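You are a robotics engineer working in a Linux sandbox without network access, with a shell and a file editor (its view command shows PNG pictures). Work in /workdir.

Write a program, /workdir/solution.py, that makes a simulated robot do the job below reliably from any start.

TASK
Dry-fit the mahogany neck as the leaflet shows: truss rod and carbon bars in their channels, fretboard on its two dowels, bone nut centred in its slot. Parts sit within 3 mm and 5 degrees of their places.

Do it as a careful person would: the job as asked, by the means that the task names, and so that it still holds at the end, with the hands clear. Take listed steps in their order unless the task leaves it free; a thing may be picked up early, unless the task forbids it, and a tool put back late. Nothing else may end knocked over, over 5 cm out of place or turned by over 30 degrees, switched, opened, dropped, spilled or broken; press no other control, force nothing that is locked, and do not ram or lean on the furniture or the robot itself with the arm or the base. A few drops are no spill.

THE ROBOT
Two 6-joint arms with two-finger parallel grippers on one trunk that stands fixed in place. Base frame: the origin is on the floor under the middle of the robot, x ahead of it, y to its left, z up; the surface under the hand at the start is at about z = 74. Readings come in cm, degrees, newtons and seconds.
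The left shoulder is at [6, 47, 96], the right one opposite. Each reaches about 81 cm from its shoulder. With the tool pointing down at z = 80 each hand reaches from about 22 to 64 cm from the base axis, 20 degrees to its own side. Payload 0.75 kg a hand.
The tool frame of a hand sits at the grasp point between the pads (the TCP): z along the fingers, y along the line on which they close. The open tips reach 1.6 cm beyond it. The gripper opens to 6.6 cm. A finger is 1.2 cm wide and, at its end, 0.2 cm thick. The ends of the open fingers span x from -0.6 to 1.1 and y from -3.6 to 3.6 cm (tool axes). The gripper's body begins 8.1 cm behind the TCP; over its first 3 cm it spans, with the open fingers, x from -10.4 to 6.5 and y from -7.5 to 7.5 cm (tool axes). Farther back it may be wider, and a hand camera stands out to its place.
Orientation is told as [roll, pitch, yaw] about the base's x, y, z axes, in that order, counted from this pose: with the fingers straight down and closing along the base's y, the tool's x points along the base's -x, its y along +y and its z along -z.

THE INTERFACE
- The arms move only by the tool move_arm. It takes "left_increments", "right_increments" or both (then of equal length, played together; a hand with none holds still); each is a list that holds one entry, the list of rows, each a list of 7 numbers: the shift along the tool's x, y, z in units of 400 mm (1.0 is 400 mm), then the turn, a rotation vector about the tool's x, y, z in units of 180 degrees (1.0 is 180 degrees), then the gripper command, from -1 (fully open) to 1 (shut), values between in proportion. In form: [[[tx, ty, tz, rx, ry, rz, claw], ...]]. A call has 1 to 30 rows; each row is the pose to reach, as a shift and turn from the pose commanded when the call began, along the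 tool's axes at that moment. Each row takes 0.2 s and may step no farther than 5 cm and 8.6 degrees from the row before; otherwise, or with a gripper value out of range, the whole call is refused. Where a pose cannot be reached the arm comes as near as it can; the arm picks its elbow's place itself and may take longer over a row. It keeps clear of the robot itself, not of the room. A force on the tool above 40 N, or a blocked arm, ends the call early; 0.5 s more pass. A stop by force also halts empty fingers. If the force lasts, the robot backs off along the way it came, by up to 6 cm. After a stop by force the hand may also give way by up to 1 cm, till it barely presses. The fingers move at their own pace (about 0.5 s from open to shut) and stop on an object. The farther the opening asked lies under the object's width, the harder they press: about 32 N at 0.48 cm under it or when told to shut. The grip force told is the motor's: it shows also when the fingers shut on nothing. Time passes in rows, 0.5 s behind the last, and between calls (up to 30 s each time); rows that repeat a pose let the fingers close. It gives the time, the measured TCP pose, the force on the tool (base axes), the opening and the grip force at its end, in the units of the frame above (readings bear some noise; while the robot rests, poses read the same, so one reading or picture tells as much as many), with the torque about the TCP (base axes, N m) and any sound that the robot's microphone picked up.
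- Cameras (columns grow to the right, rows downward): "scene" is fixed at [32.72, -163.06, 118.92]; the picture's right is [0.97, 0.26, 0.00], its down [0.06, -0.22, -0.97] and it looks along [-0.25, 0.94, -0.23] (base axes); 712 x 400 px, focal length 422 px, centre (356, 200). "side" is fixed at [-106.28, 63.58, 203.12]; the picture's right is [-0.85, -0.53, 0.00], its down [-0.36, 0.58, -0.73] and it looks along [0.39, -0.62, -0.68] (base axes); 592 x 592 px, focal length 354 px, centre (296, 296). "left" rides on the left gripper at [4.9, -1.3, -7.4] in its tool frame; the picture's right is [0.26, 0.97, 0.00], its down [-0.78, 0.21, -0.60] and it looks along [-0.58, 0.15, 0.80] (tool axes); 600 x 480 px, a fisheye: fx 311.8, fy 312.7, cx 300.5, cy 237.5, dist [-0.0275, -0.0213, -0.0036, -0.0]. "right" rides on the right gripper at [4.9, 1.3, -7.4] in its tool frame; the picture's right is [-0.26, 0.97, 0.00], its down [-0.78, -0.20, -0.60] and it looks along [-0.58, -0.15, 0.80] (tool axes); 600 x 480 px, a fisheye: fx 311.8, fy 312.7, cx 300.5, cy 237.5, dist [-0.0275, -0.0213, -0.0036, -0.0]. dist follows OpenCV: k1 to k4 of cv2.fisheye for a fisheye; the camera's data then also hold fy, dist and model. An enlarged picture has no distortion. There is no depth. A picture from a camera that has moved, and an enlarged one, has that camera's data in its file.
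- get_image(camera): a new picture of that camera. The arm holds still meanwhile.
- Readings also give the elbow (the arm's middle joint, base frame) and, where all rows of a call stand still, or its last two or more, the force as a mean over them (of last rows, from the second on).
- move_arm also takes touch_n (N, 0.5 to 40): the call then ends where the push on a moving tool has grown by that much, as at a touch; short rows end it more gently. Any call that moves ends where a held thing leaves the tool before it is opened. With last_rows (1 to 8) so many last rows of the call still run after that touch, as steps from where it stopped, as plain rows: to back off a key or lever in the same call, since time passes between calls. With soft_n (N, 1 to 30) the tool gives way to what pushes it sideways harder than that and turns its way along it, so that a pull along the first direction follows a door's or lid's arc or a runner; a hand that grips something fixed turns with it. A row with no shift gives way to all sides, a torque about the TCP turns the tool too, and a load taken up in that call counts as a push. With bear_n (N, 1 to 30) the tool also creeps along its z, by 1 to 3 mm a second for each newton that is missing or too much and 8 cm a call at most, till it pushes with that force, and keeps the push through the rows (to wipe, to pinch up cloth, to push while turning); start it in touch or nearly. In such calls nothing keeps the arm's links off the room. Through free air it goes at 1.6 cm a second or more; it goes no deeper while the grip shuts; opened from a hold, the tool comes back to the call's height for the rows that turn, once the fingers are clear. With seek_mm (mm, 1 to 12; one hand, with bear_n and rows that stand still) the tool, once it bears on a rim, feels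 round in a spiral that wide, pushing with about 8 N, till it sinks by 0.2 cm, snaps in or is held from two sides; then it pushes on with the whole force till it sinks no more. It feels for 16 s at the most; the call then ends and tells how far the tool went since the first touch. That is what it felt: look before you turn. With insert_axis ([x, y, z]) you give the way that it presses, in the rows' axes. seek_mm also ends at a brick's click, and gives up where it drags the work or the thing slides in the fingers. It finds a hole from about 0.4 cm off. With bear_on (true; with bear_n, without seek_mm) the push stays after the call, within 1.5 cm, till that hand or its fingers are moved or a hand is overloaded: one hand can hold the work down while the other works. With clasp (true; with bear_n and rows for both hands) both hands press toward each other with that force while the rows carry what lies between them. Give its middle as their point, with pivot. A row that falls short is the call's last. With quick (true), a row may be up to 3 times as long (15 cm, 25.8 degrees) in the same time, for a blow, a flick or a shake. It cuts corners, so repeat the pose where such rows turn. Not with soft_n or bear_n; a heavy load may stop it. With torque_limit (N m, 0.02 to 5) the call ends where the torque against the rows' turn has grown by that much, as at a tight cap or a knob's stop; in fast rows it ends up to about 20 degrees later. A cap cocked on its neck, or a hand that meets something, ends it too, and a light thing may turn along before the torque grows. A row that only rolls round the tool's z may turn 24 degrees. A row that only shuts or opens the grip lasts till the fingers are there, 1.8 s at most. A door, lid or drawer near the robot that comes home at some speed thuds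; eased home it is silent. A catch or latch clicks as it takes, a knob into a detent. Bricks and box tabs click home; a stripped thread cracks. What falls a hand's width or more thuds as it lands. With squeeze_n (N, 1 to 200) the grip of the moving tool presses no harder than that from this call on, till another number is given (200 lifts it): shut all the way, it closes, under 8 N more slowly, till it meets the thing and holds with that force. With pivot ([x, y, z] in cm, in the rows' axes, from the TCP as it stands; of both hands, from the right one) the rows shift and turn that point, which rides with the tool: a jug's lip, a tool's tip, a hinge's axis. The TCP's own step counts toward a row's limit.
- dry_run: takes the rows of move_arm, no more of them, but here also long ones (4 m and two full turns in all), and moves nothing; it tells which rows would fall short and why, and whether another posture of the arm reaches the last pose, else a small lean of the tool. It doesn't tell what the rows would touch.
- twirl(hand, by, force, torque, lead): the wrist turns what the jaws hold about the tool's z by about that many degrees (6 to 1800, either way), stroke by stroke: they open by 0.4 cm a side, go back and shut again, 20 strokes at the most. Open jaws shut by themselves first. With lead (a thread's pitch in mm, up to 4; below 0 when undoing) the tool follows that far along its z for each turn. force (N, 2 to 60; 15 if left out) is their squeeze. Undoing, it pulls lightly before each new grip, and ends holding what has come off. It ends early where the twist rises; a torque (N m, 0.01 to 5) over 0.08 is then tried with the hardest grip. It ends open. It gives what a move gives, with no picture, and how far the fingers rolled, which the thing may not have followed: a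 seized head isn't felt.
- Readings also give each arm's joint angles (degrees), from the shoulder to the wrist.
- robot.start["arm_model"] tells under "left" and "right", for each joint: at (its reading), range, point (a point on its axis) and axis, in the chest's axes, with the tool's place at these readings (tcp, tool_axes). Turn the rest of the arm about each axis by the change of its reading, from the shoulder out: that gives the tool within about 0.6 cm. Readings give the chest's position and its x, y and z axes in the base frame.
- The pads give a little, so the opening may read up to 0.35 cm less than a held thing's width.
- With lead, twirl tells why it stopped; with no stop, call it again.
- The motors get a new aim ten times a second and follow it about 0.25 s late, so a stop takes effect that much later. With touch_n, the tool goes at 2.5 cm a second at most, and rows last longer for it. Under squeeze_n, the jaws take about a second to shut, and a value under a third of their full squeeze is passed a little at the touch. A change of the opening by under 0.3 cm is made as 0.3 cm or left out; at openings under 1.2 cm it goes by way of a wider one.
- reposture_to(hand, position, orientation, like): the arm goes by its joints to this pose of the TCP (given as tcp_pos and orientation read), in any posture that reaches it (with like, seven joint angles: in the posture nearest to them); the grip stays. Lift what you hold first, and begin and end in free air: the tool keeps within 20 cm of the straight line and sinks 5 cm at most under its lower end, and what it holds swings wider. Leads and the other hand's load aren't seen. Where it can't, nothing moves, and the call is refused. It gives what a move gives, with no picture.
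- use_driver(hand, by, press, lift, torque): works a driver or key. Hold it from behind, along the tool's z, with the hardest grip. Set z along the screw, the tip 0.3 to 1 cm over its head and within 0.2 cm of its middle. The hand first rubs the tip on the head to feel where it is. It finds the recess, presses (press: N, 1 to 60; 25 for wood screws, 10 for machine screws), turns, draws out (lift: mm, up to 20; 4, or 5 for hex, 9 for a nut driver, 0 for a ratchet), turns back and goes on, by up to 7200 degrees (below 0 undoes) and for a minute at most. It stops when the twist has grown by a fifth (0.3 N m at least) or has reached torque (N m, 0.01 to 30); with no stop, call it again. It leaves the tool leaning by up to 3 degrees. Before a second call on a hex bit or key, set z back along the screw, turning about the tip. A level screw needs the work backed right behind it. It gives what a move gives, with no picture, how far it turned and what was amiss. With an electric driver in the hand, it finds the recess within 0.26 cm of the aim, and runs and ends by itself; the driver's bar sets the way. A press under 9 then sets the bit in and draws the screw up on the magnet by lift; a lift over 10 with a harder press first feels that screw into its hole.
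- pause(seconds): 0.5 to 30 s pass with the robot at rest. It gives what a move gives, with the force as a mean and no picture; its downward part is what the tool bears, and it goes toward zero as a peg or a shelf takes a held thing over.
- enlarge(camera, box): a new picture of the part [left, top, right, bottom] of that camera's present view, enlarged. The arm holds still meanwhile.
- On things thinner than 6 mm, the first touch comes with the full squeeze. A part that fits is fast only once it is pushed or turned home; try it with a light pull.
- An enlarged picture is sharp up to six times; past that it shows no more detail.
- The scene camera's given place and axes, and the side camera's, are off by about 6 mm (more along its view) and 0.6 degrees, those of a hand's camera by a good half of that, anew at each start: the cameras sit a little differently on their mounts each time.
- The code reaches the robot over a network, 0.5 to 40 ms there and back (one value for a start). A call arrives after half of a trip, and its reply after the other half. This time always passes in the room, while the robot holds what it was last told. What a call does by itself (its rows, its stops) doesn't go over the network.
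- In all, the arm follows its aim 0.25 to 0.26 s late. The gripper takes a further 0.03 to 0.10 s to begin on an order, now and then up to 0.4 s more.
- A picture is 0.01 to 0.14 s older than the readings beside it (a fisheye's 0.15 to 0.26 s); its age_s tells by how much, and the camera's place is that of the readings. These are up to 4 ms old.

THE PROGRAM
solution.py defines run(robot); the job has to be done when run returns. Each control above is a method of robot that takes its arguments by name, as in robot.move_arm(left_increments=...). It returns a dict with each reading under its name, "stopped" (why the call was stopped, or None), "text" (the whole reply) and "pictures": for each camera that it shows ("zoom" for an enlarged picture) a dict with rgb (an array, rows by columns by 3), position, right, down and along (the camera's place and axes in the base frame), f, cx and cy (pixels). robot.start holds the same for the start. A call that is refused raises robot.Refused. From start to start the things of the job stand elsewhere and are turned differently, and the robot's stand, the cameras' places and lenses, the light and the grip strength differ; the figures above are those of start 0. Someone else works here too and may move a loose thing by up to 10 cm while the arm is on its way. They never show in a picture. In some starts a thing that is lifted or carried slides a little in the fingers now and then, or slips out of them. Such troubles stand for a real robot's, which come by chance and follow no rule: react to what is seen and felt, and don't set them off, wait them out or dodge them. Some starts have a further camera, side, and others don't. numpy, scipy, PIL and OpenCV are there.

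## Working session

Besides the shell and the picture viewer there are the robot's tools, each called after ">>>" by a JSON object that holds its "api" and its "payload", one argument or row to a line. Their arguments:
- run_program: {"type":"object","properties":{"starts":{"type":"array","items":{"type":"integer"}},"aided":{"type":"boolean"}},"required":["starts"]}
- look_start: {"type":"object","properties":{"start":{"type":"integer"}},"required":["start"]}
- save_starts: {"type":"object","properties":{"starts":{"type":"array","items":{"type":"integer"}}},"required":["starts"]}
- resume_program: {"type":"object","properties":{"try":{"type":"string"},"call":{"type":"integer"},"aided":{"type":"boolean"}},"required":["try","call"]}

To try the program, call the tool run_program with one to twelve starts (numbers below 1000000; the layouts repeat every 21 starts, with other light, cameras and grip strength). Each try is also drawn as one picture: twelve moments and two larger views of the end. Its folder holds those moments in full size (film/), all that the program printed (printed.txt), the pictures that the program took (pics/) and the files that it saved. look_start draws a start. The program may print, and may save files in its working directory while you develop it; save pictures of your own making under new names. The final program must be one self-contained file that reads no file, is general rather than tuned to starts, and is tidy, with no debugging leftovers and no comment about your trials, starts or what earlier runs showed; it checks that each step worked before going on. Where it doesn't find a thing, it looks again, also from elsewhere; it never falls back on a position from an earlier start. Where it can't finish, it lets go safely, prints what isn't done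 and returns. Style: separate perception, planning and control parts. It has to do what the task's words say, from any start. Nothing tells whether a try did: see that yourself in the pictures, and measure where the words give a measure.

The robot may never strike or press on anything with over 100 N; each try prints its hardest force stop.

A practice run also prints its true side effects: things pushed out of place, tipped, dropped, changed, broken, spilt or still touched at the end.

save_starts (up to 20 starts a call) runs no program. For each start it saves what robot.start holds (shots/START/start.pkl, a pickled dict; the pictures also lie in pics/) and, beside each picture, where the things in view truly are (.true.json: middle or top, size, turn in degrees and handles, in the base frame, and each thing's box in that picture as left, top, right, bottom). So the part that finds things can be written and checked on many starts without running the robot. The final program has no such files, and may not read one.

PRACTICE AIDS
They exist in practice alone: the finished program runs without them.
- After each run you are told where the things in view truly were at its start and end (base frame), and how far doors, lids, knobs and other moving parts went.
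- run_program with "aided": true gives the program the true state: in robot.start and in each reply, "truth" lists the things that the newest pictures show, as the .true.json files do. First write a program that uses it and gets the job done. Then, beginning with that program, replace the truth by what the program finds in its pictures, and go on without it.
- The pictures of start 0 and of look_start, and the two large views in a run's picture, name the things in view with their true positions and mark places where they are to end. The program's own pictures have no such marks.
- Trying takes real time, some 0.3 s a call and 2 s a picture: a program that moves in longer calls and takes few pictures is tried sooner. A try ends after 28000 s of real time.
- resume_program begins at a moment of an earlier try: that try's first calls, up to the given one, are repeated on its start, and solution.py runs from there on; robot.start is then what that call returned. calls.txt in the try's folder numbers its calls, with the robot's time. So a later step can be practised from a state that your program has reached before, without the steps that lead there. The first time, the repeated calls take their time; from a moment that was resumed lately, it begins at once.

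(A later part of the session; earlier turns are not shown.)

```bash
cd /workdir; ls; wc -l src/*; cat build.py; cat hooks.py
```

```text
brief.sh
build.py
dev.py
devlib.py
exp
hooks.py
log.sh
mock.py
mont.py
pics
plot.py
refit.py
runs
shots
show.py
solution.py
src
src_bak_025
start0
sub.py
v
    22 src/00_head.py
   179 src/10_geometry.py
   262 src/20_models.py
   142 src/25_parts.py
   350 src/30_perception.py
   126 src/40_calibration.py
   264 src/50_planning.py
   139 src/60_control.py
   297 src/70_workshop.py
   307 src/80_job.py
  2088 total
import sys,glob
# build.py            -> final solution.py
# build.py dev [exp]  -> with dev hooks (and an experiment's run())
s='\n\n'.join(open(f).read().rstrip('\n')+'\n' for f in sorted(glob.glob('/workdir/src/*.py')))
if len(sys.argv)>1:
    s+='\n\n'+open('/workdir/devlib.py').read()+'\n'+open('/workdir/hooks.py').read()
    for f in sys.argv[2:]:s+='\n'+open(f).read()
open('/workdir/solution.py','w').write(s)
import sys,pickle,time,os,traceback
sys.stdout=open('out.txt','w',buffering=1)
np.set_printoptions(precision=2,suppress=True,linewidth=200)
cv2.setNumThreads(1)
try:
    import ctypes
        for _n in('scipy_openblas_set_num_threads64_','scipy_openblas_set_num_threads','openblas_set_num_threads'):
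            if hasattr(ctypes.CDLL(_l),_n):getattr(ctypes.CDLL(_l),_n)(1)
except Exception as _e:print(_e)
T0=time.time();os.makedirs('dbg',exist_ok=True);NOTE=[0]
def _l(v,n=2):return '['+' '.join('%g'%(round(x,n)+0) for x in np.ravel(v))+']'
def _tw(t):return _l(t[:3])+_l(t[3:]/DEG,1)
def _pp(p):return '(%.2f %.2f %.2f) y%.1f p%.1f r%.1f'%(*origin(p),np.arctan2(-p[0,1],p[1,1])/DEG,np.arcsin(p[2,1].clip(-1,1))/DEG,np.arcsin(-p[2,0].clip(-1,1))/DEG) if p is not None else 'None'
def _vd(v):return vars(v)|dict(screens=[(s.corners,s.planes) for s in v.screens],fingers=[f.corners for f in v.fingers])
def _say(*a):
    if LAND[0]:print();LAND[0]=0
    print(f'[{NOTE[0]:3d} c{CALLS[0]} {time.time()-T0:.0f}s]',*a)
def _note(self,kind,*a):
    if kind=='land':
        k,m=a
        if k==0:print('      land',end='')
        print(' %.0f'%(abs(m[:,:2]).max()*100)+'/%.0f'%(m[np.abs(m[:,2]).argmax(),2]*100),end='');LAND[0]=1;return
    if kind=='state':
        pickle.dump(dict(hands=[{k:v for k,v in vars(h).items() if k not in('robot','partner','linkage','calibration','held')}|dict(cal={k:v for k,v in vars(h.calibration).items() if k!='linkage'}) for h in self.hands],parts=[(p.place,p.goal) for p in self.parts],leaflet=self.leaflet.corners,stands=[self.stands.get(s) for s in(BLOCK,ROD_REST,BOARD_REST)],surveys=self.surveys),open(f'dbg/state_{CALLS[0]}.pkl','wb'));return
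    if kind=='noway':
        h,G=a;_say('NOWAY',h.side,'q',(h.q/DEG).round(),'other',(h.partner.q/DEG).round(),[(h.calibration.joints(g)/DEG).round().tolist() for g in G[:2]],origin(G[0]) if G else '');return
    if LAND[0]:print();LAND[0]=0
    NOTE[0]+=1
    if kind in('look','first'):
        hand,views,fit=a[:3];t=tw(twist_between(np.eye(4),fit.place,origin(hand.tool)))
        _say(f'  {kind} {hand.side} n{len(views)} sup {fit.support:.2f}/{fit.count} x {fit.cross_support:.2f}/{fit.cross_count} d',t,np.round(a[3:],2),'eye',views[0].eye.round(0))
    elif kind in('measure','inspect'):
        hand,views,fit,p=a;k=p if kind=='inspect' else p.kind
        d=_tw(twist_between(p.place,fit.place,origin(p.place))) if kind=='measure' else ''
        _say(f'{kind} {k.name} sup {fit.support:.2f}/{fit.count} x {fit.cross_support:.2f}/{fit.cross_count}',_pp(fit.place),'d',d,'w %.2f'%hand.opening,_true(k,fit.place))
        pickle.dump(dict(views=[_vd(v) for v in views],place=fit.place,kind=k.name,guess=getattr(p,'place',None)),open(f'dbg/{NOTE[0]:03d}.pkl','wb'))
    elif kind=='mount':_say('mount',_tw(a[0]),a[1:])
    elif kind=='found':_say('found',a[0].kind.name,_pp(a[0].place))
    elif kind=='candidate':_say('  cand',a[0].name,'%.2f q%.2f/%d'%(a[1],a[2].quality,a[2].count),_pp(a[2].place))
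    elif kind=='plan':
        p,t=a
        if not t.hand:return _say('plan',p.kind.name,'NONE')
        g=t.grasp['tool'];J=t.hand.calibration.joints
        _say('plan',p.kind.name,t.hand.side,'cost %.1f'%t.cost,'tip',_l(point(g,TIP)),'z',_l(g[:3,2]),'y',_l(g[:3,1]),'q',_l(J(t.start@g)/DEG,0),_l(J(t.goal@g)/DEG,0),'to',_pp(t.goal).split(' p')[0])
    elif kind=='gripped':_say('gripped %.2f %.0fN'%(a[0].opening,a[0].squeeze))
    elif kind=='sunk':
        h,p,g,stop=a;_say('sunk stop %.2f'%stop,'by readings',(carry(h.tool@p.hold,p.kind.marks)-carry(g,p.kind.marks)).round(2).tolist())
    elif kind=='offsets':
        p,o=a;_say('OFFSETS' if p.hold is not None else 'hover',*map(_l,o))
    elif kind=='halt':_say('HALT',a[0].side,(a[1]['stopped'] or '')[11:95],a[1][a[0].side+'_ft_force'],[k for k in a[1] if 'reach' in k],'tip',_l(point(a[0].tool,TIP)))
    else:_say(kind,*a)
LAND=[0];CALLS=[0]
Workshop.note=_note;Hand.note=_note;Fitter.PATIENCE=3
class _Robot:
    def __init__(s,r):s._r=r;s.start=r.start;s.Refused=r.Refused
    def __getattr__(s,n):
        CALLS[0]+=1;f=getattr(s._r,n)
        def g(**k):
            r=f(**k);t=r.get('truth')
            if t and r.get('pictures'):_truth(t)
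            return r
        return g
TR={};NECK0=[]
def _truth(t):
    t=t['things'] if isinstance(t,dict) else t
    for nm in('truss rod','carbon bar','black dowel','dotted fretboard','top nut','mahogany neck'):
        L=[e for e in t if e['name'].endswith(nm)]
        if L:TR[nm]=(CALLS[0],L)
    if not NECK0 and 'mahogany neck' in TR:NECK0.append(TR['mahogany neck'][1][0])
def _true(k,place):
    L=[v for n,v in TR.items() if n.endswith(k.name)]
    if not L or 'mahogany neck' not in TR:return ''
    n=TR['mahogany neck'][1][0];c=np.array(n['centre']);R=turn(-(n['yaw']+90)*DEG,Z)
    P=[(R@(e['centre']-c)+(0,0,c[2]-74),e) for e in L[0][1]];p,e=min(P,key=lambda x:norm(x[0]-origin(place)))
    m=c-NECK0[0]['centre']
    return 'T%s y%d t%d'%(_l(p,1),e['yaw']-n['yaw'],e['tilt'])+(' old' if CALLS[0]-L[0][0]>3 else '')+(' NECK%s %d'%(_l(m,1),n['yaw']-NECK0[0]['yaw']) if abs(m).max()>.15 or n['yaw']!=NECK0[0]['yaw'] else '')
_run=run
_init=Workshop.__init__;_stock0=Workshop.take_stock
def _resume(path):
    "dev: continue from a pickled state (file runs/RUN/dbg/state_CALL.pkl)"
    S=pickle.load(open(path,'rb'));CALLS[0]=int(path.split('_')[-1][:-4])
    def init(self,robot):
        robot.start=pickle.load(open(os.path.dirname(path)+'/start.pkl','rb'));_init(self,robot)
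        for h,d in zip(self.hands,S['hands']):vars(h.calibration).update(d.pop('cal'));vars(h).update(d)
        for p,(a,b) in zip(self.parts,S['parts']):p.place,p.goal=a,b
        self.leaflet=Solid(S['leaflet']);self.stands={s:p for s,p in zip((BLOCK,ROD_REST,BOARD_REST),S['stands']) if p is not None};self.surveys=S['surveys']
    def stock(self):Workshop.take_stock=_stock0
    Workshop.__init__=init;Workshop.take_stock=stock
def run(robot):
    robot=_Robot(robot)
    if robot.start.get('truth'):_truth(robot.start['truth'])
    if 'arm_model' not in robot.start or CALLS[0] or os.path.exists('/workdir/resume.txt'):_resume(open('/workdir/resume.txt').read().strip())
    else:pickle.dump(robot.start,open('dbg/start.pkl','wb'))
    try:_run(robot)
    except Exception:print();print(traceback.format_exc())
    _say('END')
```

```bash
cd /workdir; cat src/00_head.py src/10_geometry.py src/20_models.py src/25_parts.py
```

```text
"""Dry-fits a guitar neck: truss rod, two carbon bars, two dowels, fretboard and nut.

The parts of this file, in order: geometry, models, perception, calibration, planning, control, job.
Lengths are in cm and angles in radians. Poses are 4 x 4 matrices. Unless said otherwise they are in
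the neck frame: origin on the bench under the middle of the neck, y from heel to head, z up.
"""
import itertools
from contextlib import suppress
from dataclasses import dataclass, field
from functools import cached_property

import cv2
import numpy as np
from scipy.linalg import block_diag
from scipy.ndimage import gaussian_filter1d, map_coordinates, maximum_filter
from scipy.spatial import ConvexHull
from scipy.spatial.transform import Rotation
from scipy.stats import siegelslopes


class Trouble(Exception):
    """A step that did not work out."""
# ======================================================================================================
# Geometry
# ======================================================================================================
X, Y, Z = np.eye(3)
DEG = np.pi / 180
UPRIGHT, HALF_TURN, UPSIDE_DOWN = np.eye(3), np.diag([-1.0, -1, 1]), np.diag([-1.0, 1, -1])


def norm(vectors):
    return np.linalg.norm(vectors, axis=-1)


def unit(vectors):
    return vectors / np.maximum(norm(vectors), 1e-12)[..., None]


def dot(a, b):
    return np.sum(a * b, axis=-1)


def turn(angle, axis):
    """Rotation matrices for one angle or an array of them."""
    vectors = np.asarray(angle, float)[..., None] * axis
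    return Rotation.from_rotvec(vectors.reshape(-1, 3)).as_matrix().reshape(*vectors.shape, 3)


def rotvec(rotations):
    return Rotation.from_matrix(rotations.reshape(-1, 3, 3)).as_rotvec().reshape(rotations.shape[:-1])


def pose(position=(0, 0, 0), rotation=np.eye(3)):
    position = np.asarray(position, float)
    result = np.zeros(np.broadcast_shapes(position.shape[:-1], rotation.shape[:-2]) + (4, 4))
    result[..., :3, :3], result[..., :3, 3], result[..., 3, 3] = rotation, position, 1
    return result


def frame(position, *axes):
    """A pose from three rounded axes."""
    return pose(position, Rotation.from_matrix(np.transpose(axes)).as_matrix())


def origin(poses):
    return poses[..., :3, 3]


def inverse(poses):
    back = np.swapaxes(poses[..., :3, :3], -1, -2)
    return pose(-dot(back, origin(poses)[..., None, :]), back)


def carry(poses, points):
    """Maps points (n x 3) through one pose or through each of many."""
    return np.asarray(points, float) @ np.swapaxes(poses[..., :3, :3], -1, -2) + origin(poses)[..., None, :]


def point(poses, local):
    return carry(poses, [local])[..., 0, :]


def shifted(poses, shift):
    return pose(shift) @ poses


def twisted(poses, twist, pivot):
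    """Shifts by twist[:3] and turns by the rotation vector twist[3:] about the pivot."""
    twist = np.asarray(twist, float)
    rotation = turn(1.0, twist[..., 3:])
    return pose(pivot - dot(rotation, np.asarray(pivot)[..., None, :]) + twist[..., :3], rotation) @ poses


def twist_between(start, end, pivot):
    motion = end @ inverse(start)
    moved = dot(motion[..., :3, :3], np.asarray(pivot)[..., None, :]) + origin(motion)
    return np.concatenate([moved - pivot, rotvec(motion[..., :3, :3])], axis=-1)


def between(start, end, step, angle, pivot=None):
    """Even steps from one pose (left out) to another, with the pivot on a straight line."""
    pivot = origin(start) if pivot is None else pivot
    twist = twist_between(start, end, pivot)
    way = norm(twist[:3]) + norm(twist[3:]) * norm(origin(start) - pivot)
    count = int(np.ceil(max(way / step, norm(twist[3:]) / angle, 1)))
    return twisted(start, np.outer(np.arange(1, count + 1) / count, twist), pivot)


def levelled(place):
    """The part of a pose's rotation that is about the vertical."""
    return turn(np.arctan2(-place[0, 1], place[1, 1]), Z)


def point_slopes(levers):
    """How points at these levers from the pivot move with a small twist: three rows for each."""
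    return np.vstack([np.hstack([np.eye(3), np.cross(lever, np.eye(3))]) for lever in levers])


def repivoted(covariance, shift):
    """The covariance of a twist, when its pivot is shifted."""
    change = np.vstack([point_slopes([shift]), np.eye(6)[3:]])
    return change @ covariance @ change.T


def spread(shift, angle):
    """The six standard deviations of a twist; either half may be one number or three."""
    return np.concatenate([np.broadcast_to(shift, 3), np.broadcast_to(angle, 3) * DEG])


class Solid:
    """A convex body."""

    def __init__(self, corners):
        self.corners = np.array(corners, float)
        planes = ConvexHull(self.corners).equations
        self.planes = planes[np.unique(planes.round(4) + 0.0, axis=0, return_index=True)[1]]

    def at(self, place):
        moved = object.__new__(Solid)
        moved.corners, moved.planes = carry(place, self.corners), self.planes @ inverse(place)
        return moved

    def grown(self, margin):
        larger = object.__new__(Solid)
        larger.corners, larger.planes = self.corners, self.planes - (0, 0, 0, margin)
        return larger

    def heights(self, points):
        return points @ self.planes[:, :3].T + self.planes[:, 3]

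    def distance(self, points):
        """A lower bound of each point's distance; negative inside."""
        return self.heights(points).max(axis=-1)

    def hides(self, eye, points, grow):
        """Tells for each point whether the sight line to it passes through the body."""
        near, far = self.heights(eye) - grow, self.heights(points) - grow
        cut = near / np.where(near == far, 1e-12, near - far)
        enters = np.where(near > 0, np.where(far < 0, cut, 1), 0).max(axis=-1)
        leaves = np.where((near <= 0) & (far > 0), cut, 1).min(axis=-1)
        return enters < leaves

    def ridges(self):
        """Yields each edge's two ends and the normals of the two faces that meet there."""
        touches = abs(self.heights(self.corners)) < 1e-3
        for faces in itertools.combinations(range(len(self.planes)), 2):
            ends = self.corners[touches[:, faces].all(axis=1)]
            if len(ends) == 2:
                yield ends[0], ends[1], self.planes[faces, :3]

    def wires(self, step):
        """Points along the edges."""
        return np.vstack([np.linspace(a, b, int(norm(b - a) / step) + 2) for a, b, _ in self.ridges()])


def box(xs, ys, zs):
    return Solid(list(itertools.product(xs, ys, zs)))


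def stick(width, ys, height, bevel):
    """A bar along y whose long edges are bevelled."""
    return Solid([(sx * (width / 2 - dx), y, sz * (height / 2 - dz)) for sx in (-1, 1) for sz in (-1, 1) for y in ys
                  for dx, dz in ((bevel, 0), (0, bevel))])


def slab(outline, zs):
    """A body that is symmetric in x, from its half widths along y."""
    return Solid([(side * x, y, z) for x, y in outline for side in (-1, 1) for z in zs])


def cylinder(radius, ends, axis, sides=12):
    rim = turn(np.arange(sides) * 2 * np.pi / sides, axis) @ (X * radius / np.cos(np.pi / sides) ** 0.5)
    return Solid(np.vstack([rim + end * axis for end in ends]))


def clearance(points, solids):
    """The least distance from the points to the solids, as far as it is under 3 cm."""
    points = points.reshape(-1, 3)
    low, high = points.min(axis=0) - 3, points.max(axis=0) + 3
    near = (s for s in solids if np.all(s.corners.max(axis=0) > low) and np.all(s.corners.min(axis=0) < high))
    return min((solid.distance(points).min() for solid in near), default=3.0)
# ======================================================================================================
# Models: the shapes of the neck, the parts and the gripper, and the edges that a camera can see on them
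# ======================================================================================================
# A contrast holds weights on log red, green and blue; the weighted sum is higher on an edge's inner side.
LIGHT = np.array([0.55, 0.4, 0.05])
DARK = -LIGHT
SOOT = np.array([-1.0, 0.0, 0.8])
BLUE = np.array([-0.6, 0.0, 0.6])
PALE = np.array([-1.0, 0.0, 1.1])
ANY = np.zeros(3)
BLACK, AZURE, WHITE, BROWN = range(4)
EDGE = np.dtype([("point", float, 3), ("tangent", float, 3), ("inward", float, 3), ("contrast", float, 3),
                 ("faces", float, (2, 3)), ("spacing", float)])


def edge_samples(points, tangent, inward, contrast, faces, spacing):
    samples = np.zeros(len(points), EDGE)
    for name, value in zip(EDGE.names, (points, tangent, inward, contrast, faces, spacing)):
        samples[name] = value
    return samples


def line(start, end, inward, contrast, faces=(Z, -Z)):
    """Samples of a straight edge, each with the spacing at which it is needed.

    The edge shows where just one of its two faces looks at the camera; by default it always does.
    """
    start, way = np.array(start, float), np.subtract(end, start)
    count = 2 ** int(np.ceil(np.log2(max(norm(way) / 0.2, 4 if norm(way) > 0.3 else 2))))
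    index = np.arange(1, count)
    spacing = np.maximum(norm(way), 1.5) * (index & -index) / count
    return edge_samples(start + np.outer(index / count, way), unit(way), inward, contrast, faces, spacing)


def ring(centre, radius, contrast):
    index = np.arange(1, 17)
    out = turn(index * np.pi / 8, Z) @ X
    return edge_samples(centre + radius * out, np.cross(Z, out), -out, contrast, (Z, -Z), 0.3 * (index & -index))


def rectangle(xs, ys, z, contrast):
    corners = np.array([(xs[i], ys[j], z) for i, j in ((0, 0), (1, 0), (1, 1), (0, 1))])
    return np.concatenate([line(a, b, unit(corners.mean(axis=0) - (a + b) / 2), contrast)
                           for a, b in zip(corners, np.roll(corners, -1, axis=0))])


def silhouette(solid, contrast):
    return np.concatenate([line(a, b, -unit(faces.sum(axis=0)), contrast, faces) for a, b, faces in solid.ridges()])


def creases(solid):
    """The edges between two faces that are both in sight."""
    return np.concatenate([line(a, b, unit(faces[0] - faces[1]), ANY, faces * [[1], [-1]]) for a, b, faces in solid.ridges()])


def mirrored(edges):
    """The edges together with their mirror image in x."""
    twin = edges.copy()
    for name in ("point", "tangent", "inward", "faces"):
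        twin[name][..., 0] *= -1
    return np.concatenate([edges, twin])


def probes(colour, weight, xs, ys, zs=(0,)):
    """Points at which a colour speaks for a shape (weight above 0) or against it: x, y, z, colour, weight."""
    points = np.array(list(itertools.product(xs, ys, zs)), float)
    return np.column_stack([points, np.tile((colour, weight / len(points)), (len(points), 1))])


def streak(colour, start, end, flank):
    """Probes for a coloured line along y with none of that colour beside it or beyond its ends."""
    along, beyond = np.linspace(start + 0.2, end - 0.2, int(np.clip((end - start) * 4, 6, 90))), (0.6, 0.9, 1.2)
    return np.vstack([probes(colour, 1, [0], along), probes(colour, -0.8, (-flank, flank), along),
                      probes(colour, -0.4, [0], [*np.subtract(start, beyond), *np.add(end, beyond)])])


@dataclass(eq=False)
class Shape:
    """A rigid thing, with its stances: each way in which it can lie, and the probes for it as it lies so.

    Its outline may look too wide or too narrow by its fuzz, and is sampled a gap of pixels apart.
    """
    solids: list
    edges: np.ndarray
    stances: list = ()
    axis: np.ndarray = field(default_factory=lambda: Y)
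    fuzz: float = 0.04
    gap: float = 9.0

    @property
    def corners(self):
        return np.vstack([solid.corners for solid in self.solids])

    @property
    def size(self):
        return np.ptp(self.corners, axis=0)

    @cached_property
    def wires(self):
        return np.vstack([solid.wires(min(0.7, self.size.max() / 8)) for solid in self.solids])

    def solids_at(self, place):
        return [solid.at(place) for solid in self.solids]


NECK_TOP, HEAD_TOP, JIG_TOP, CLAMP_TOP = 3.1, 2.34, 0.89, 2.03
HEEL, NUT_SLOT = -32.05, (14.96, 15.59)
NECK_OUTLINE = ((2.9, HEEL), (2.15, 16.35))
HEAD_OUTLINE = ((2.2, 16.35), (2.34, 17.14), (3.715, 19.88), (3.15, 30.3), (1.5, 32.05))
ROD_CHANNEL_END, POCKET_END = 11.02, -28.76
BAR_CHANNEL_X, BAR_CHANNEL_Y = 1.15, (-26.65, 9.52)
DOWEL_HOLES = ((1.25, -29.21), (1.25, 13.15))
TUNER_HOLES = tuple(itertools.product((-2.01, 2.01), (21.375, 25.2, 29.03)))
CLAMPS = (((2.835, 4.275), (-27.08, -23.06)), ((2.28, 3.735), (7.92, 11.93)), ((-4.275, -2.835), (-27.08, -23.06)),
          ((-3.735, -2.28), (7.92, 11.93)), ((-2.19, 2.19), (-33.41, HEEL)), ((-1.5, 1.5), (32.07, 33.8)))
BENCH_X, BENCH_Y = (-23.5, 40.0), (-39.0, 36.0)


def neck_shape():
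    jig = box((-5, 5), (-34.04, 34.04), (0, JIG_TOP))
    solids = [jig, slab(NECK_OUTLINE, (JIG_TOP, NECK_TOP)), slab(HEAD_OUTLINE[1:], (JIG_TOP, HEAD_TOP))]
    solids += [box(xs, ys, (JIG_TOP, CLAMP_TOP)) for xs, ys in CLAMPS]
    rim = NECK_TOP - 0.02
    half = [line((*NECK_OUTLINE[0], rim), (*NECK_OUTLINE[1], rim), -X, LIGHT),
            line((0.525, HEEL, rim), (0.525, POCKET_END, rim), X, LIGHT),
            line((0.335, POCKET_END, rim), (0.335, ROD_CHANNEL_END, rim), X, LIGHT),
            line((0.525, HEEL, rim), (2.9, HEEL, rim), Y, ANY),
            rectangle((BAR_CHANNEL_X - 0.295, BAR_CHANNEL_X + 0.295), BAR_CHANNEL_Y, rim, DARK)]
    half += [line((*a, HEAD_TOP), (*b, HEAD_TOP), -X, LIGHT) for a, b in zip(HEAD_OUTLINE[1:3], HEAD_OUTLINE[2:4])]
    edges = [mirrored(np.concatenate(half)), silhouette(jig, DARK),
             line((-0.335, ROD_CHANNEL_END, rim), (0.335, ROD_CHANNEL_END, rim), Y, LIGHT)]
    edges += [line((-2, y, rim), (2, y, rim), side * Y, LIGHT) for y, side in zip((*NUT_SLOT, 16.35), (-1, 1, -1))]
    edges += [rectangle(xs, ys, CLAMP_TOP - 0.02, LIGHT) for xs, ys in CLAMPS]
    edges += [ring((*hole, rim), 0.32, DARK) for hole in DOWEL_HOLES]
    edges += [ring((*hole, HEAD_TOP), 0.49, DARK) for hole in TUNER_HOLES]
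    return Shape(solids, np.concatenate(edges), fuzz=0.001)


def plain_shape(solid, contrast, marks):
    return Shape([solid], silhouette(solid, contrast), [(UPRIGHT, marks)])


def rod_shape():
    """Only the blue sleeve has edges to go by: the metal ends mirror what is around them."""
    sleeve = (-16.75, 20.0)
    body, brass = stick(0.6, sleeve, 0.9, 0.1), cylinder(0.45, (-21.4, -18.4), Y)
    ends = [stick(0.6, ys, 0.9, 0.1) for ys in ((-18.4, sleeve[0]), (sleeve[1], 21.4))]
    edges = silhouette(body, BLUE)
    edges = [edges[abs(edges["tangent"] @ Y) > 0.9]]
    for y, inward in zip(sleeve, (Y, -Y)):
        edges.append(line((-0.27, y, 0.45), (0.27, y, 0.45), inward, BLUE, (Z, 0 * Z)))
        edges.append(mirrored(line((0.3, y, -0.4), (0.3, y, 0.4), inward, BLUE, (X, 0 * X))))
    marks = np.vstack([streak(AZURE, *sleeve, 0.9), probes(BROWN, 0.2, [0], np.linspace(-21, -18.8, 8))])
    return Shape([body, *ends, brass], np.concatenate(edges), [(UPRIGHT, marks)])


BOARD_LENGTH, SCALE_LENGTH = 47.0, 63.6
BOARD_Y = NUT_SLOT[0] - BOARD_LENGTH / 2


def board_half_width(y):
    return np.interp(y, (-BOARD_LENGTH / 2, BOARD_LENGTH / 2), (2.9, 2.15))


def board_shape():
    body = slab([(board_half_width(y), y) for y in (-BOARD_LENGTH / 2, BOARD_LENGTH / 2)], (-0.3, 0.3))
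    frets = BOARD_LENGTH / 2 - SCALE_LENGTH * (1 - 2 ** (-np.arange(23) / 12))
    fields = (frets[:-1] + frets[1:]) / 2
    dots = fields[[2, 4, 6, 8, 11, 14, 16, 18]]
    edges = [silhouette(body, ANY), ring((0.22, fields[11], 0.3), 0.29, DARK)]
    edges += [ring((x, y - BOARD_Y, 0.3), 0.35, DARK) for x, y in DOWEL_HOLES]
    edges += [ring((1.22, y, 0.3), 0.29, DARK) for y in dots]
    for y, side in itertools.product(frets[1:], (-1, 1)):
        edges.append(line((-2, y + side * 0.045, 0.3), (2, y + side * 0.045, 0.3), -side * Y, DARK))
    marks = [probes(BLACK, 1.3, [1.22], dots, [0.3]), probes(BLACK, -1.3, [1.22], [*(dots - 1), *(dots + 1)], [0.3])]
    return Shape([body], np.concatenate(edges), [(UPRIGHT, np.vstack(marks))])


def rest_shape(half_width, spans, top):
    """Two cross bars on a low spine."""
    bars = [box((-half_width, half_width), ys, (0, top)) for ys in (spans, np.negative(spans))]
    across, middle = np.linspace(-half_width + 0.4, half_width - 0.4, 20), np.mean(spans)
    marks = [probes(BROWN, 1.2, across, (-middle, middle), [1.2]),
             probes(BROWN, -1.2, across, np.outer((-1, 1), (middle - 2, middle + 2)).ravel(), [1.2])]
    edges = [silhouette(bar, -BLUE) for bar in bars]
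    spine = box((-1.1, 1.1), (-middle, middle), (0, 0.65))
    return Shape([*bars, spine], np.concatenate(edges), [(UPRIGHT, np.vstack(marks))])


def block_shape():
    inner, outer = np.linspace(-4, 4, 9), (-5.3, 5.3)
    marks = [probes(BROWN, 1, inner, inner, [0.6]), probes(BROWN, -0.5, inner, outer, [0.6]),
             probes(BROWN, -0.5, outer, inner, [0.6])]
    return plain_shape(box((-4.5, 4.5), (-4.5, 4.5), (-1, 1)), -BLUE, np.vstack(marks))


def dowel_shape():
    heights = (-0.6, -0.2, 0.2, 0.6)
    marks = [probes(BLACK, 1, [0], [0], heights), probes(BLACK, -0.6, (-0.8, 0.8), [0], heights),
             probes(BLACK, -0.6, [0], (-0.8, 0.8), heights), probes(BLACK, -0.3, [0], [0], (1.6, 2.0))]
    body = Solid(np.vstack([cylinder(0.3, (-0.825, 0.825), Z).corners, cylinder(0.225, (-0.9, 0.9), Z).corners]))
    stances = [(UPRIGHT, np.vstack(marks)), (turn(np.pi / 2, X), streak(BLACK, -0.9, 0.9, 0.9))]
    return Shape([body], silhouette(body, SOOT), stances, Z, gap=4.5)


def nut_shape():
    body = box((-0.25, 0.25), (-2.15, 2.15), (-0.6, 0.6))
    stances = [(attitude, streak(WHITE, -2.15, 2.15, 1.2)) for attitude in (UPRIGHT, turn(np.pi / 2, Y))]
    return Shape([body], np.concatenate([silhouette(body, PALE), creases(body)]), stances, gap=6)


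NECK, ROD, BOARD, DOWEL, BLOCK = neck_shape(), rod_shape(), board_shape(), dowel_shape(), block_shape()
BAR = plain_shape(stick(0.5, (-18, 18), 0.6, 0.04), SOOT, streak(BLACK, -18, 18, 0.8))
NUT = nut_shape()
ROD_REST, BOARD_REST = rest_shape(5.6, (12, 14), 1.6), rest_shape(3.45, (13.2, 14.8), 1.4)

BENCH = box((-100, 100), (-100, 100), (-5, 0))
HARDWARE_TRAY = [box((-20, 16), (-70, BENCH_Y[0]), (0, 2)), box((-20, 16), (-70, -40.5), (0, 4.5))]


def leaflet_solid(ends):
    """The standing leaflet, from the two ends of its foot."""
    along = unit(ends[1] - ends[0])
    back = np.cross(along, Z)
    return Solid([end + side * 1.5 * along + depth * back + z * Z for end, side in zip(ends, (-1, 1))
                  for depth, z in ((-0.3, 0), (10.5, 27.5), (15, 27.5), (22, 0))])


# The robot's own deck, in the base frame.
DECK = box((-30, 16.5), (-62, 62), (75, 84.5))

# The gripper, in its tool frame. The fingers are given shut, the one on the side of +y.
TIP_X, TIP_Z, FULL_OPENING = (-0.16, 0.85), 1.6, 6.6
TIP = np.array([np.mean(TIP_X), 0, TIP_Z])
FINGER = (Solid([(x, y, z) for xs, ys, z in ((TIP_X, (0, 0.16), TIP_Z), ((-1.55, 1.7), (0.33, 2.0), -2.6))
                 for x in xs for y in ys]),
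          Solid([(x, y, z) for xs, ys, z in (((-1.55, 1.7), (0.33, 2.0), -2.6), ((-2.3, 2.9), (0.5, 2.7), -4.6),
                                             ((-3.2, 2.6), (0.8, 2.9), -8.1)) for x in xs for y in ys]))
PALM = (box((-3.2, 2.6), (-7.5, 7.5), (-11, -8.1)), box((-3.8, 3.8), (-3.8, 3.8), (-21, -11)),
        box((-10.4, -3), (-2.6, 2.6), (-14.5, -9.5)))
LENS_HOUSING = box((2.6, 6.5), (-2.8, 2.8), (-10.5, -7.0))
OTHER_SIDE = pose(rotation=np.diag([1.0, -1, 1]))


def finger_places(opening):
    return pose((0, opening / 2, 0)), OTHER_SIDE @ pose((0, opening / 2, 0))


def finger_solids(opening):
    return [solid.at(place) for place in finger_places(opening) for solid in FINGER]


def fingertip_edges(opening):
    """The outline that the hand's own camera sees of both fingertips."""
    edges = []
    for side in (-1, 1):
        back, front = (np.array([x, side * opening / 2, TIP_Z]) for x in TIP_X)
        outer = front + (0, side * 0.162, 0)
        edges += [line(back, front, side * Y, DARK), line(front, outer, -X, DARK),
                  line(outer, outer + (0.22, side * 0.553, -1.2), -side * Y - X, DARK),
                  line(back, back + (-0.495, side * 0.125, -1.5), side * Y, DARK)]
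    return np.concatenate(edges)
# ======================================================================================================
# The parts: where each belongs, how it can lie, and how it can be gripped
# ======================================================================================================
POINTING_DOWN = np.array([[0, 1, 0], [1, 0, 0], [0, 0, -1.0]])
GRASP = np.dtype([("tool", float, (4, 4)), ("width", float), ("cost", float)])


def signed(*values):
    return (0, *values, *np.negative(values))


def pinches(shape, headings, depth, pitches, offsets=(0,), rolls=(0,), skews=(0,), corner=1.0, cost=0.0, lever=1.0):
    """Grasps from above, in the part's frame.

    The pads close along x turned by the heading. A point of the tips' edge, from their middle (corner 0)
    to their lower corner (1), lies so deep under the part's top and so far along y from its centre.
    """
    table = np.array(list(itertools.product(headings, pitches, rolls, skews, offsets)), float)
    heading, pitch, roll, skew = table[:, :4].T * DEG
    rotation = turn(heading, Z) @ POINTING_DOWN @ turn(roll, X) @ turn(skew, Z) @ turn(pitch, Y)
    centres, solid = table[:, 4:] * Y, shape.solids[0]
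    slopes = rotation[..., 1] * (1, 1, 0) @ solid.planes[:, :3].T
    width = 2 * (-solid.heights(centres) / np.maximum(slopes, 1e-6)).min(axis=1)
    edge = TIP - np.outer(np.clip(rotation[:, 2, 0] * 4, -1, 1), X) * corner * np.ptp(TIP_X) / 2
    height = shape.size[2] / 2 - depth - width / 2 * abs(np.sin(roll))
    grasps = np.zeros(len(table), GRASP)
    grasps["tool"] = pose(centres + np.outer(height, Z) - dot(rotation, edge[:, None]), rotation)
    grasps["width"] = width + 1.2 * abs(np.sin(skew))
    grasps["cost"] = cost + pitch ** 2 + (roll / 0.14) ** 2 + (skew / 0.25) ** 2 + (table[:, 4] / lever) ** 2
    return grasps[grasps["width"] < FULL_OPENING - 0.35]


@dataclass(eq=False)
class Kind:
    """A kind of part.

    It sinks by `seat` into its goal, and gets in if its marks are within their slack. It is offered leaning by
    `lean` degrees and short of its stop by `backoff`. It is rocked `across` its groove, or in circles if it has none.
    """
    name: str
    shape: Shape
    goals: list
    seat: float
    marks: list
    slack: list
    grasps: np.ndarray
    symmetries: np.ndarray
    yaws: np.ndarray
    tilts: np.ndarray
    lean: float = 0.0
    backoff: float = 0.0
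    across: tuple = (1, 0, 0)

    @property
    def long(self):
        return bool(self.shape.size.max() > 10)

    @property
    def doubt(self):
        """How far off a guess of its pose may be."""
        return spread(0.3, 1.0 if self.long else 5.0)

    @property
    def looseness(self):
        """How far off a guess of its pose in the fingers may be, in the tool's axes."""
        return spread((0.3, 0.08, 0.3), (2, 4, 2)) / (1 if self.long else 2)

    @property
    def slips(self):
        """Twists in the tool frame by which it may have slid between the pads, the smallest first."""
        steps = (signed(0.7, 1.4), signed(1.5, 3, 5, 8)) if self.long else (signed(0.5), signed(12, 25, 40))
        twists = [np.array([along, 0, 0, 0, pitch * DEG, 0]) for along, pitch in itertools.product(*steps)]
        return sorted(twists, key=lambda twist: abs(twist[0]) + abs(twist[4]) * self.shape.size.max() / 2)[1:]


def part_kinds():
    """The parts in the leaflet's order."""
    pitches, alone, slight = signed(10, 20, 30, 38, 45, 50), pose()[None], np.arange(-4, 4.1, 0.5)
    rod = Kind("truss rod", ROD, [pose((0, ROD_CHANNEL_END - 0.12 - 21.4, NECK_TOP - 0.45))], 0.9,
               [(0, -18.4, -0.45), (0, 21.4, -0.45)], [(0.025, 0.08, 0.08), (0.1, 0.1, 0.25)],
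               pinches(ROD, (0, 180), 0.48, pitches, signed(1, 2, 3), signed(4, 8), lever=2.5),
               alone, np.arange(360), slight, lean=2.5, backoff=0.3)
    bar = Kind("carbon bar", BAR, [pose((x, np.mean(BAR_CHANNEL_Y), NECK_TOP - 0.3)) for x in (BAR_CHANNEL_X, -BAR_CHANNEL_X)],
               0.6, [(0, -18, -0.3), (0, 18, -0.3)], [(0.025, 0.08, 0.08), (0.1, 0.1, 0.25)],
               pinches(BAR, (0, 180), 0.34, pitches, signed(2, 4, 6, 8, 10), signed(4, 8), lever=8),
               alone, np.arange(-90, 90), slight, lean=2.5, backoff=0.3)
    rolled = pose(rotation=np.concatenate([turn(np.arange(0, 360, 10) * DEG, Z) @ end for end in (UPRIGHT, UPSIDE_DOWN)]))
    dowel = Kind("dowel", DOWEL, [pose((*hole, NECK_TOP - 0.3)) for hole in DOWEL_HOLES], 1.2,
                 [(0, 0, -0.9), (0, 0, 0.9)], [(0.03, 0.03, 0.12), (0.07, 0.07, 0.12)],
                 np.concatenate([pinches(DOWEL, [0], 0.6, signed(10, 20, 30, 38, 45, 50, 55), corner=0.5),
                                 pinches(DOWEL, [0], 0.35, (-50, -45, -40, 40, 45, 50), corner=-0.4, cost=1.5)]),
                 rolled, np.arange(0, 180, 20), np.zeros(1), across=(0, 0, 0))
    board = Kind("fretboard", BOARD, [pose((0, BOARD_Y, NECK_TOP + 0.3))], 0.6,
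                 [*((x, y - BOARD_Y, -0.3) for x, y in DOWEL_HOLES), (-2.5, 0, -0.3)],
                 [(0.03, 0.03, 0.08), (0.08, 0.08, 0.25), (0.2, 0.2, 0.15)],
                 pinches(BOARD, (0, 180), 0.5, pitches, signed(1, 2, 3), signed(3, 7, 11, 15), signed(6, 12, 18, 24), lever=2),
                 alone, np.arange(360), np.zeros(1), lean=1.3, across=(0, 0, 0))
    turned = pose(rotation=np.array([UPRIGHT, HALF_TURN, UPSIDE_DOWN, HALF_TURN @ UPSIDE_DOWN]))
    nut = Kind("nut", NUT, [pose((0, np.mean(NUT_SLOT), NECK_TOP + 0.3), turn(np.pi / 2, Z))], 0.3,
               [(0, -2.15, -0.6), (0, 2.15, -0.6), (0, 0, 0.6)], [(0.08, 0.035, 0.08)] * 2 + [(0.15, 0.06, 0.1)],
               np.concatenate([pinches(NUT, [0], 0.4, (*pitches, 54, -54), signed(0.8, 1.5), signed(4, 8, 12), lever=2),
                               pinches(NUT, [90], 0.35, pitches, corner=0.6, cost=1.5),
                               pinches(NUT, [90], 0.5, (-45, 45), corner=-0.4, cost=2.5)]),
               turned, np.arange(0, 180, 5), np.arange(-40, 41, 5), across=(0, -1, 0))
    return rod, bar, dowel, board, nut


KINDS = ROD_KIND, BAR_KIND, DOWEL_KIND, BOARD_KIND, NUT_KIND = part_kinds()


@dataclass(eq=False)
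class Part:
    """One part, with its pose as far as known, and its goal once it is seated.

    While it is held: its pose in the tool frame, its width between the pads, and where it was taken from.
    Its trials count how often it was found in its seat after a setback.
    """
    kind: Kind
    place: np.ndarray = None
    goal: np.ndarray = None
    hold: np.ndarray = None
    width: float = None
    home: np.ndarray = None
    trials: int = 0

    @property
    def shape(self):
        return self.kind.shape

    def nearest(self, goal):
        """Of the poses that are equivalent to a goal, the one that is most like its own."""
        goals = goal @ self.kind.symmetries
        return goals[norm(twist_between(self.place, goals, origin(goal))[:, 3:]).argmin()]

    def engages(self, goal):
        """Tells whether it is partly in its seat, and so should be pressed rather than taken out.

        A dowel is never taken out again: when it sticks, the neck comes up with it.
        """
        offsets = carry(self.place, self.kind.marks) - carry(goal, self.kind.marks)
        sunk = offsets[:, 2].min() < self.kind.seat - 0.12 and abs(offsets[:, :2]).max() < 0.45
        return sunk and (self.trials == 0 or self.kind is DOWEL_KIND)
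```

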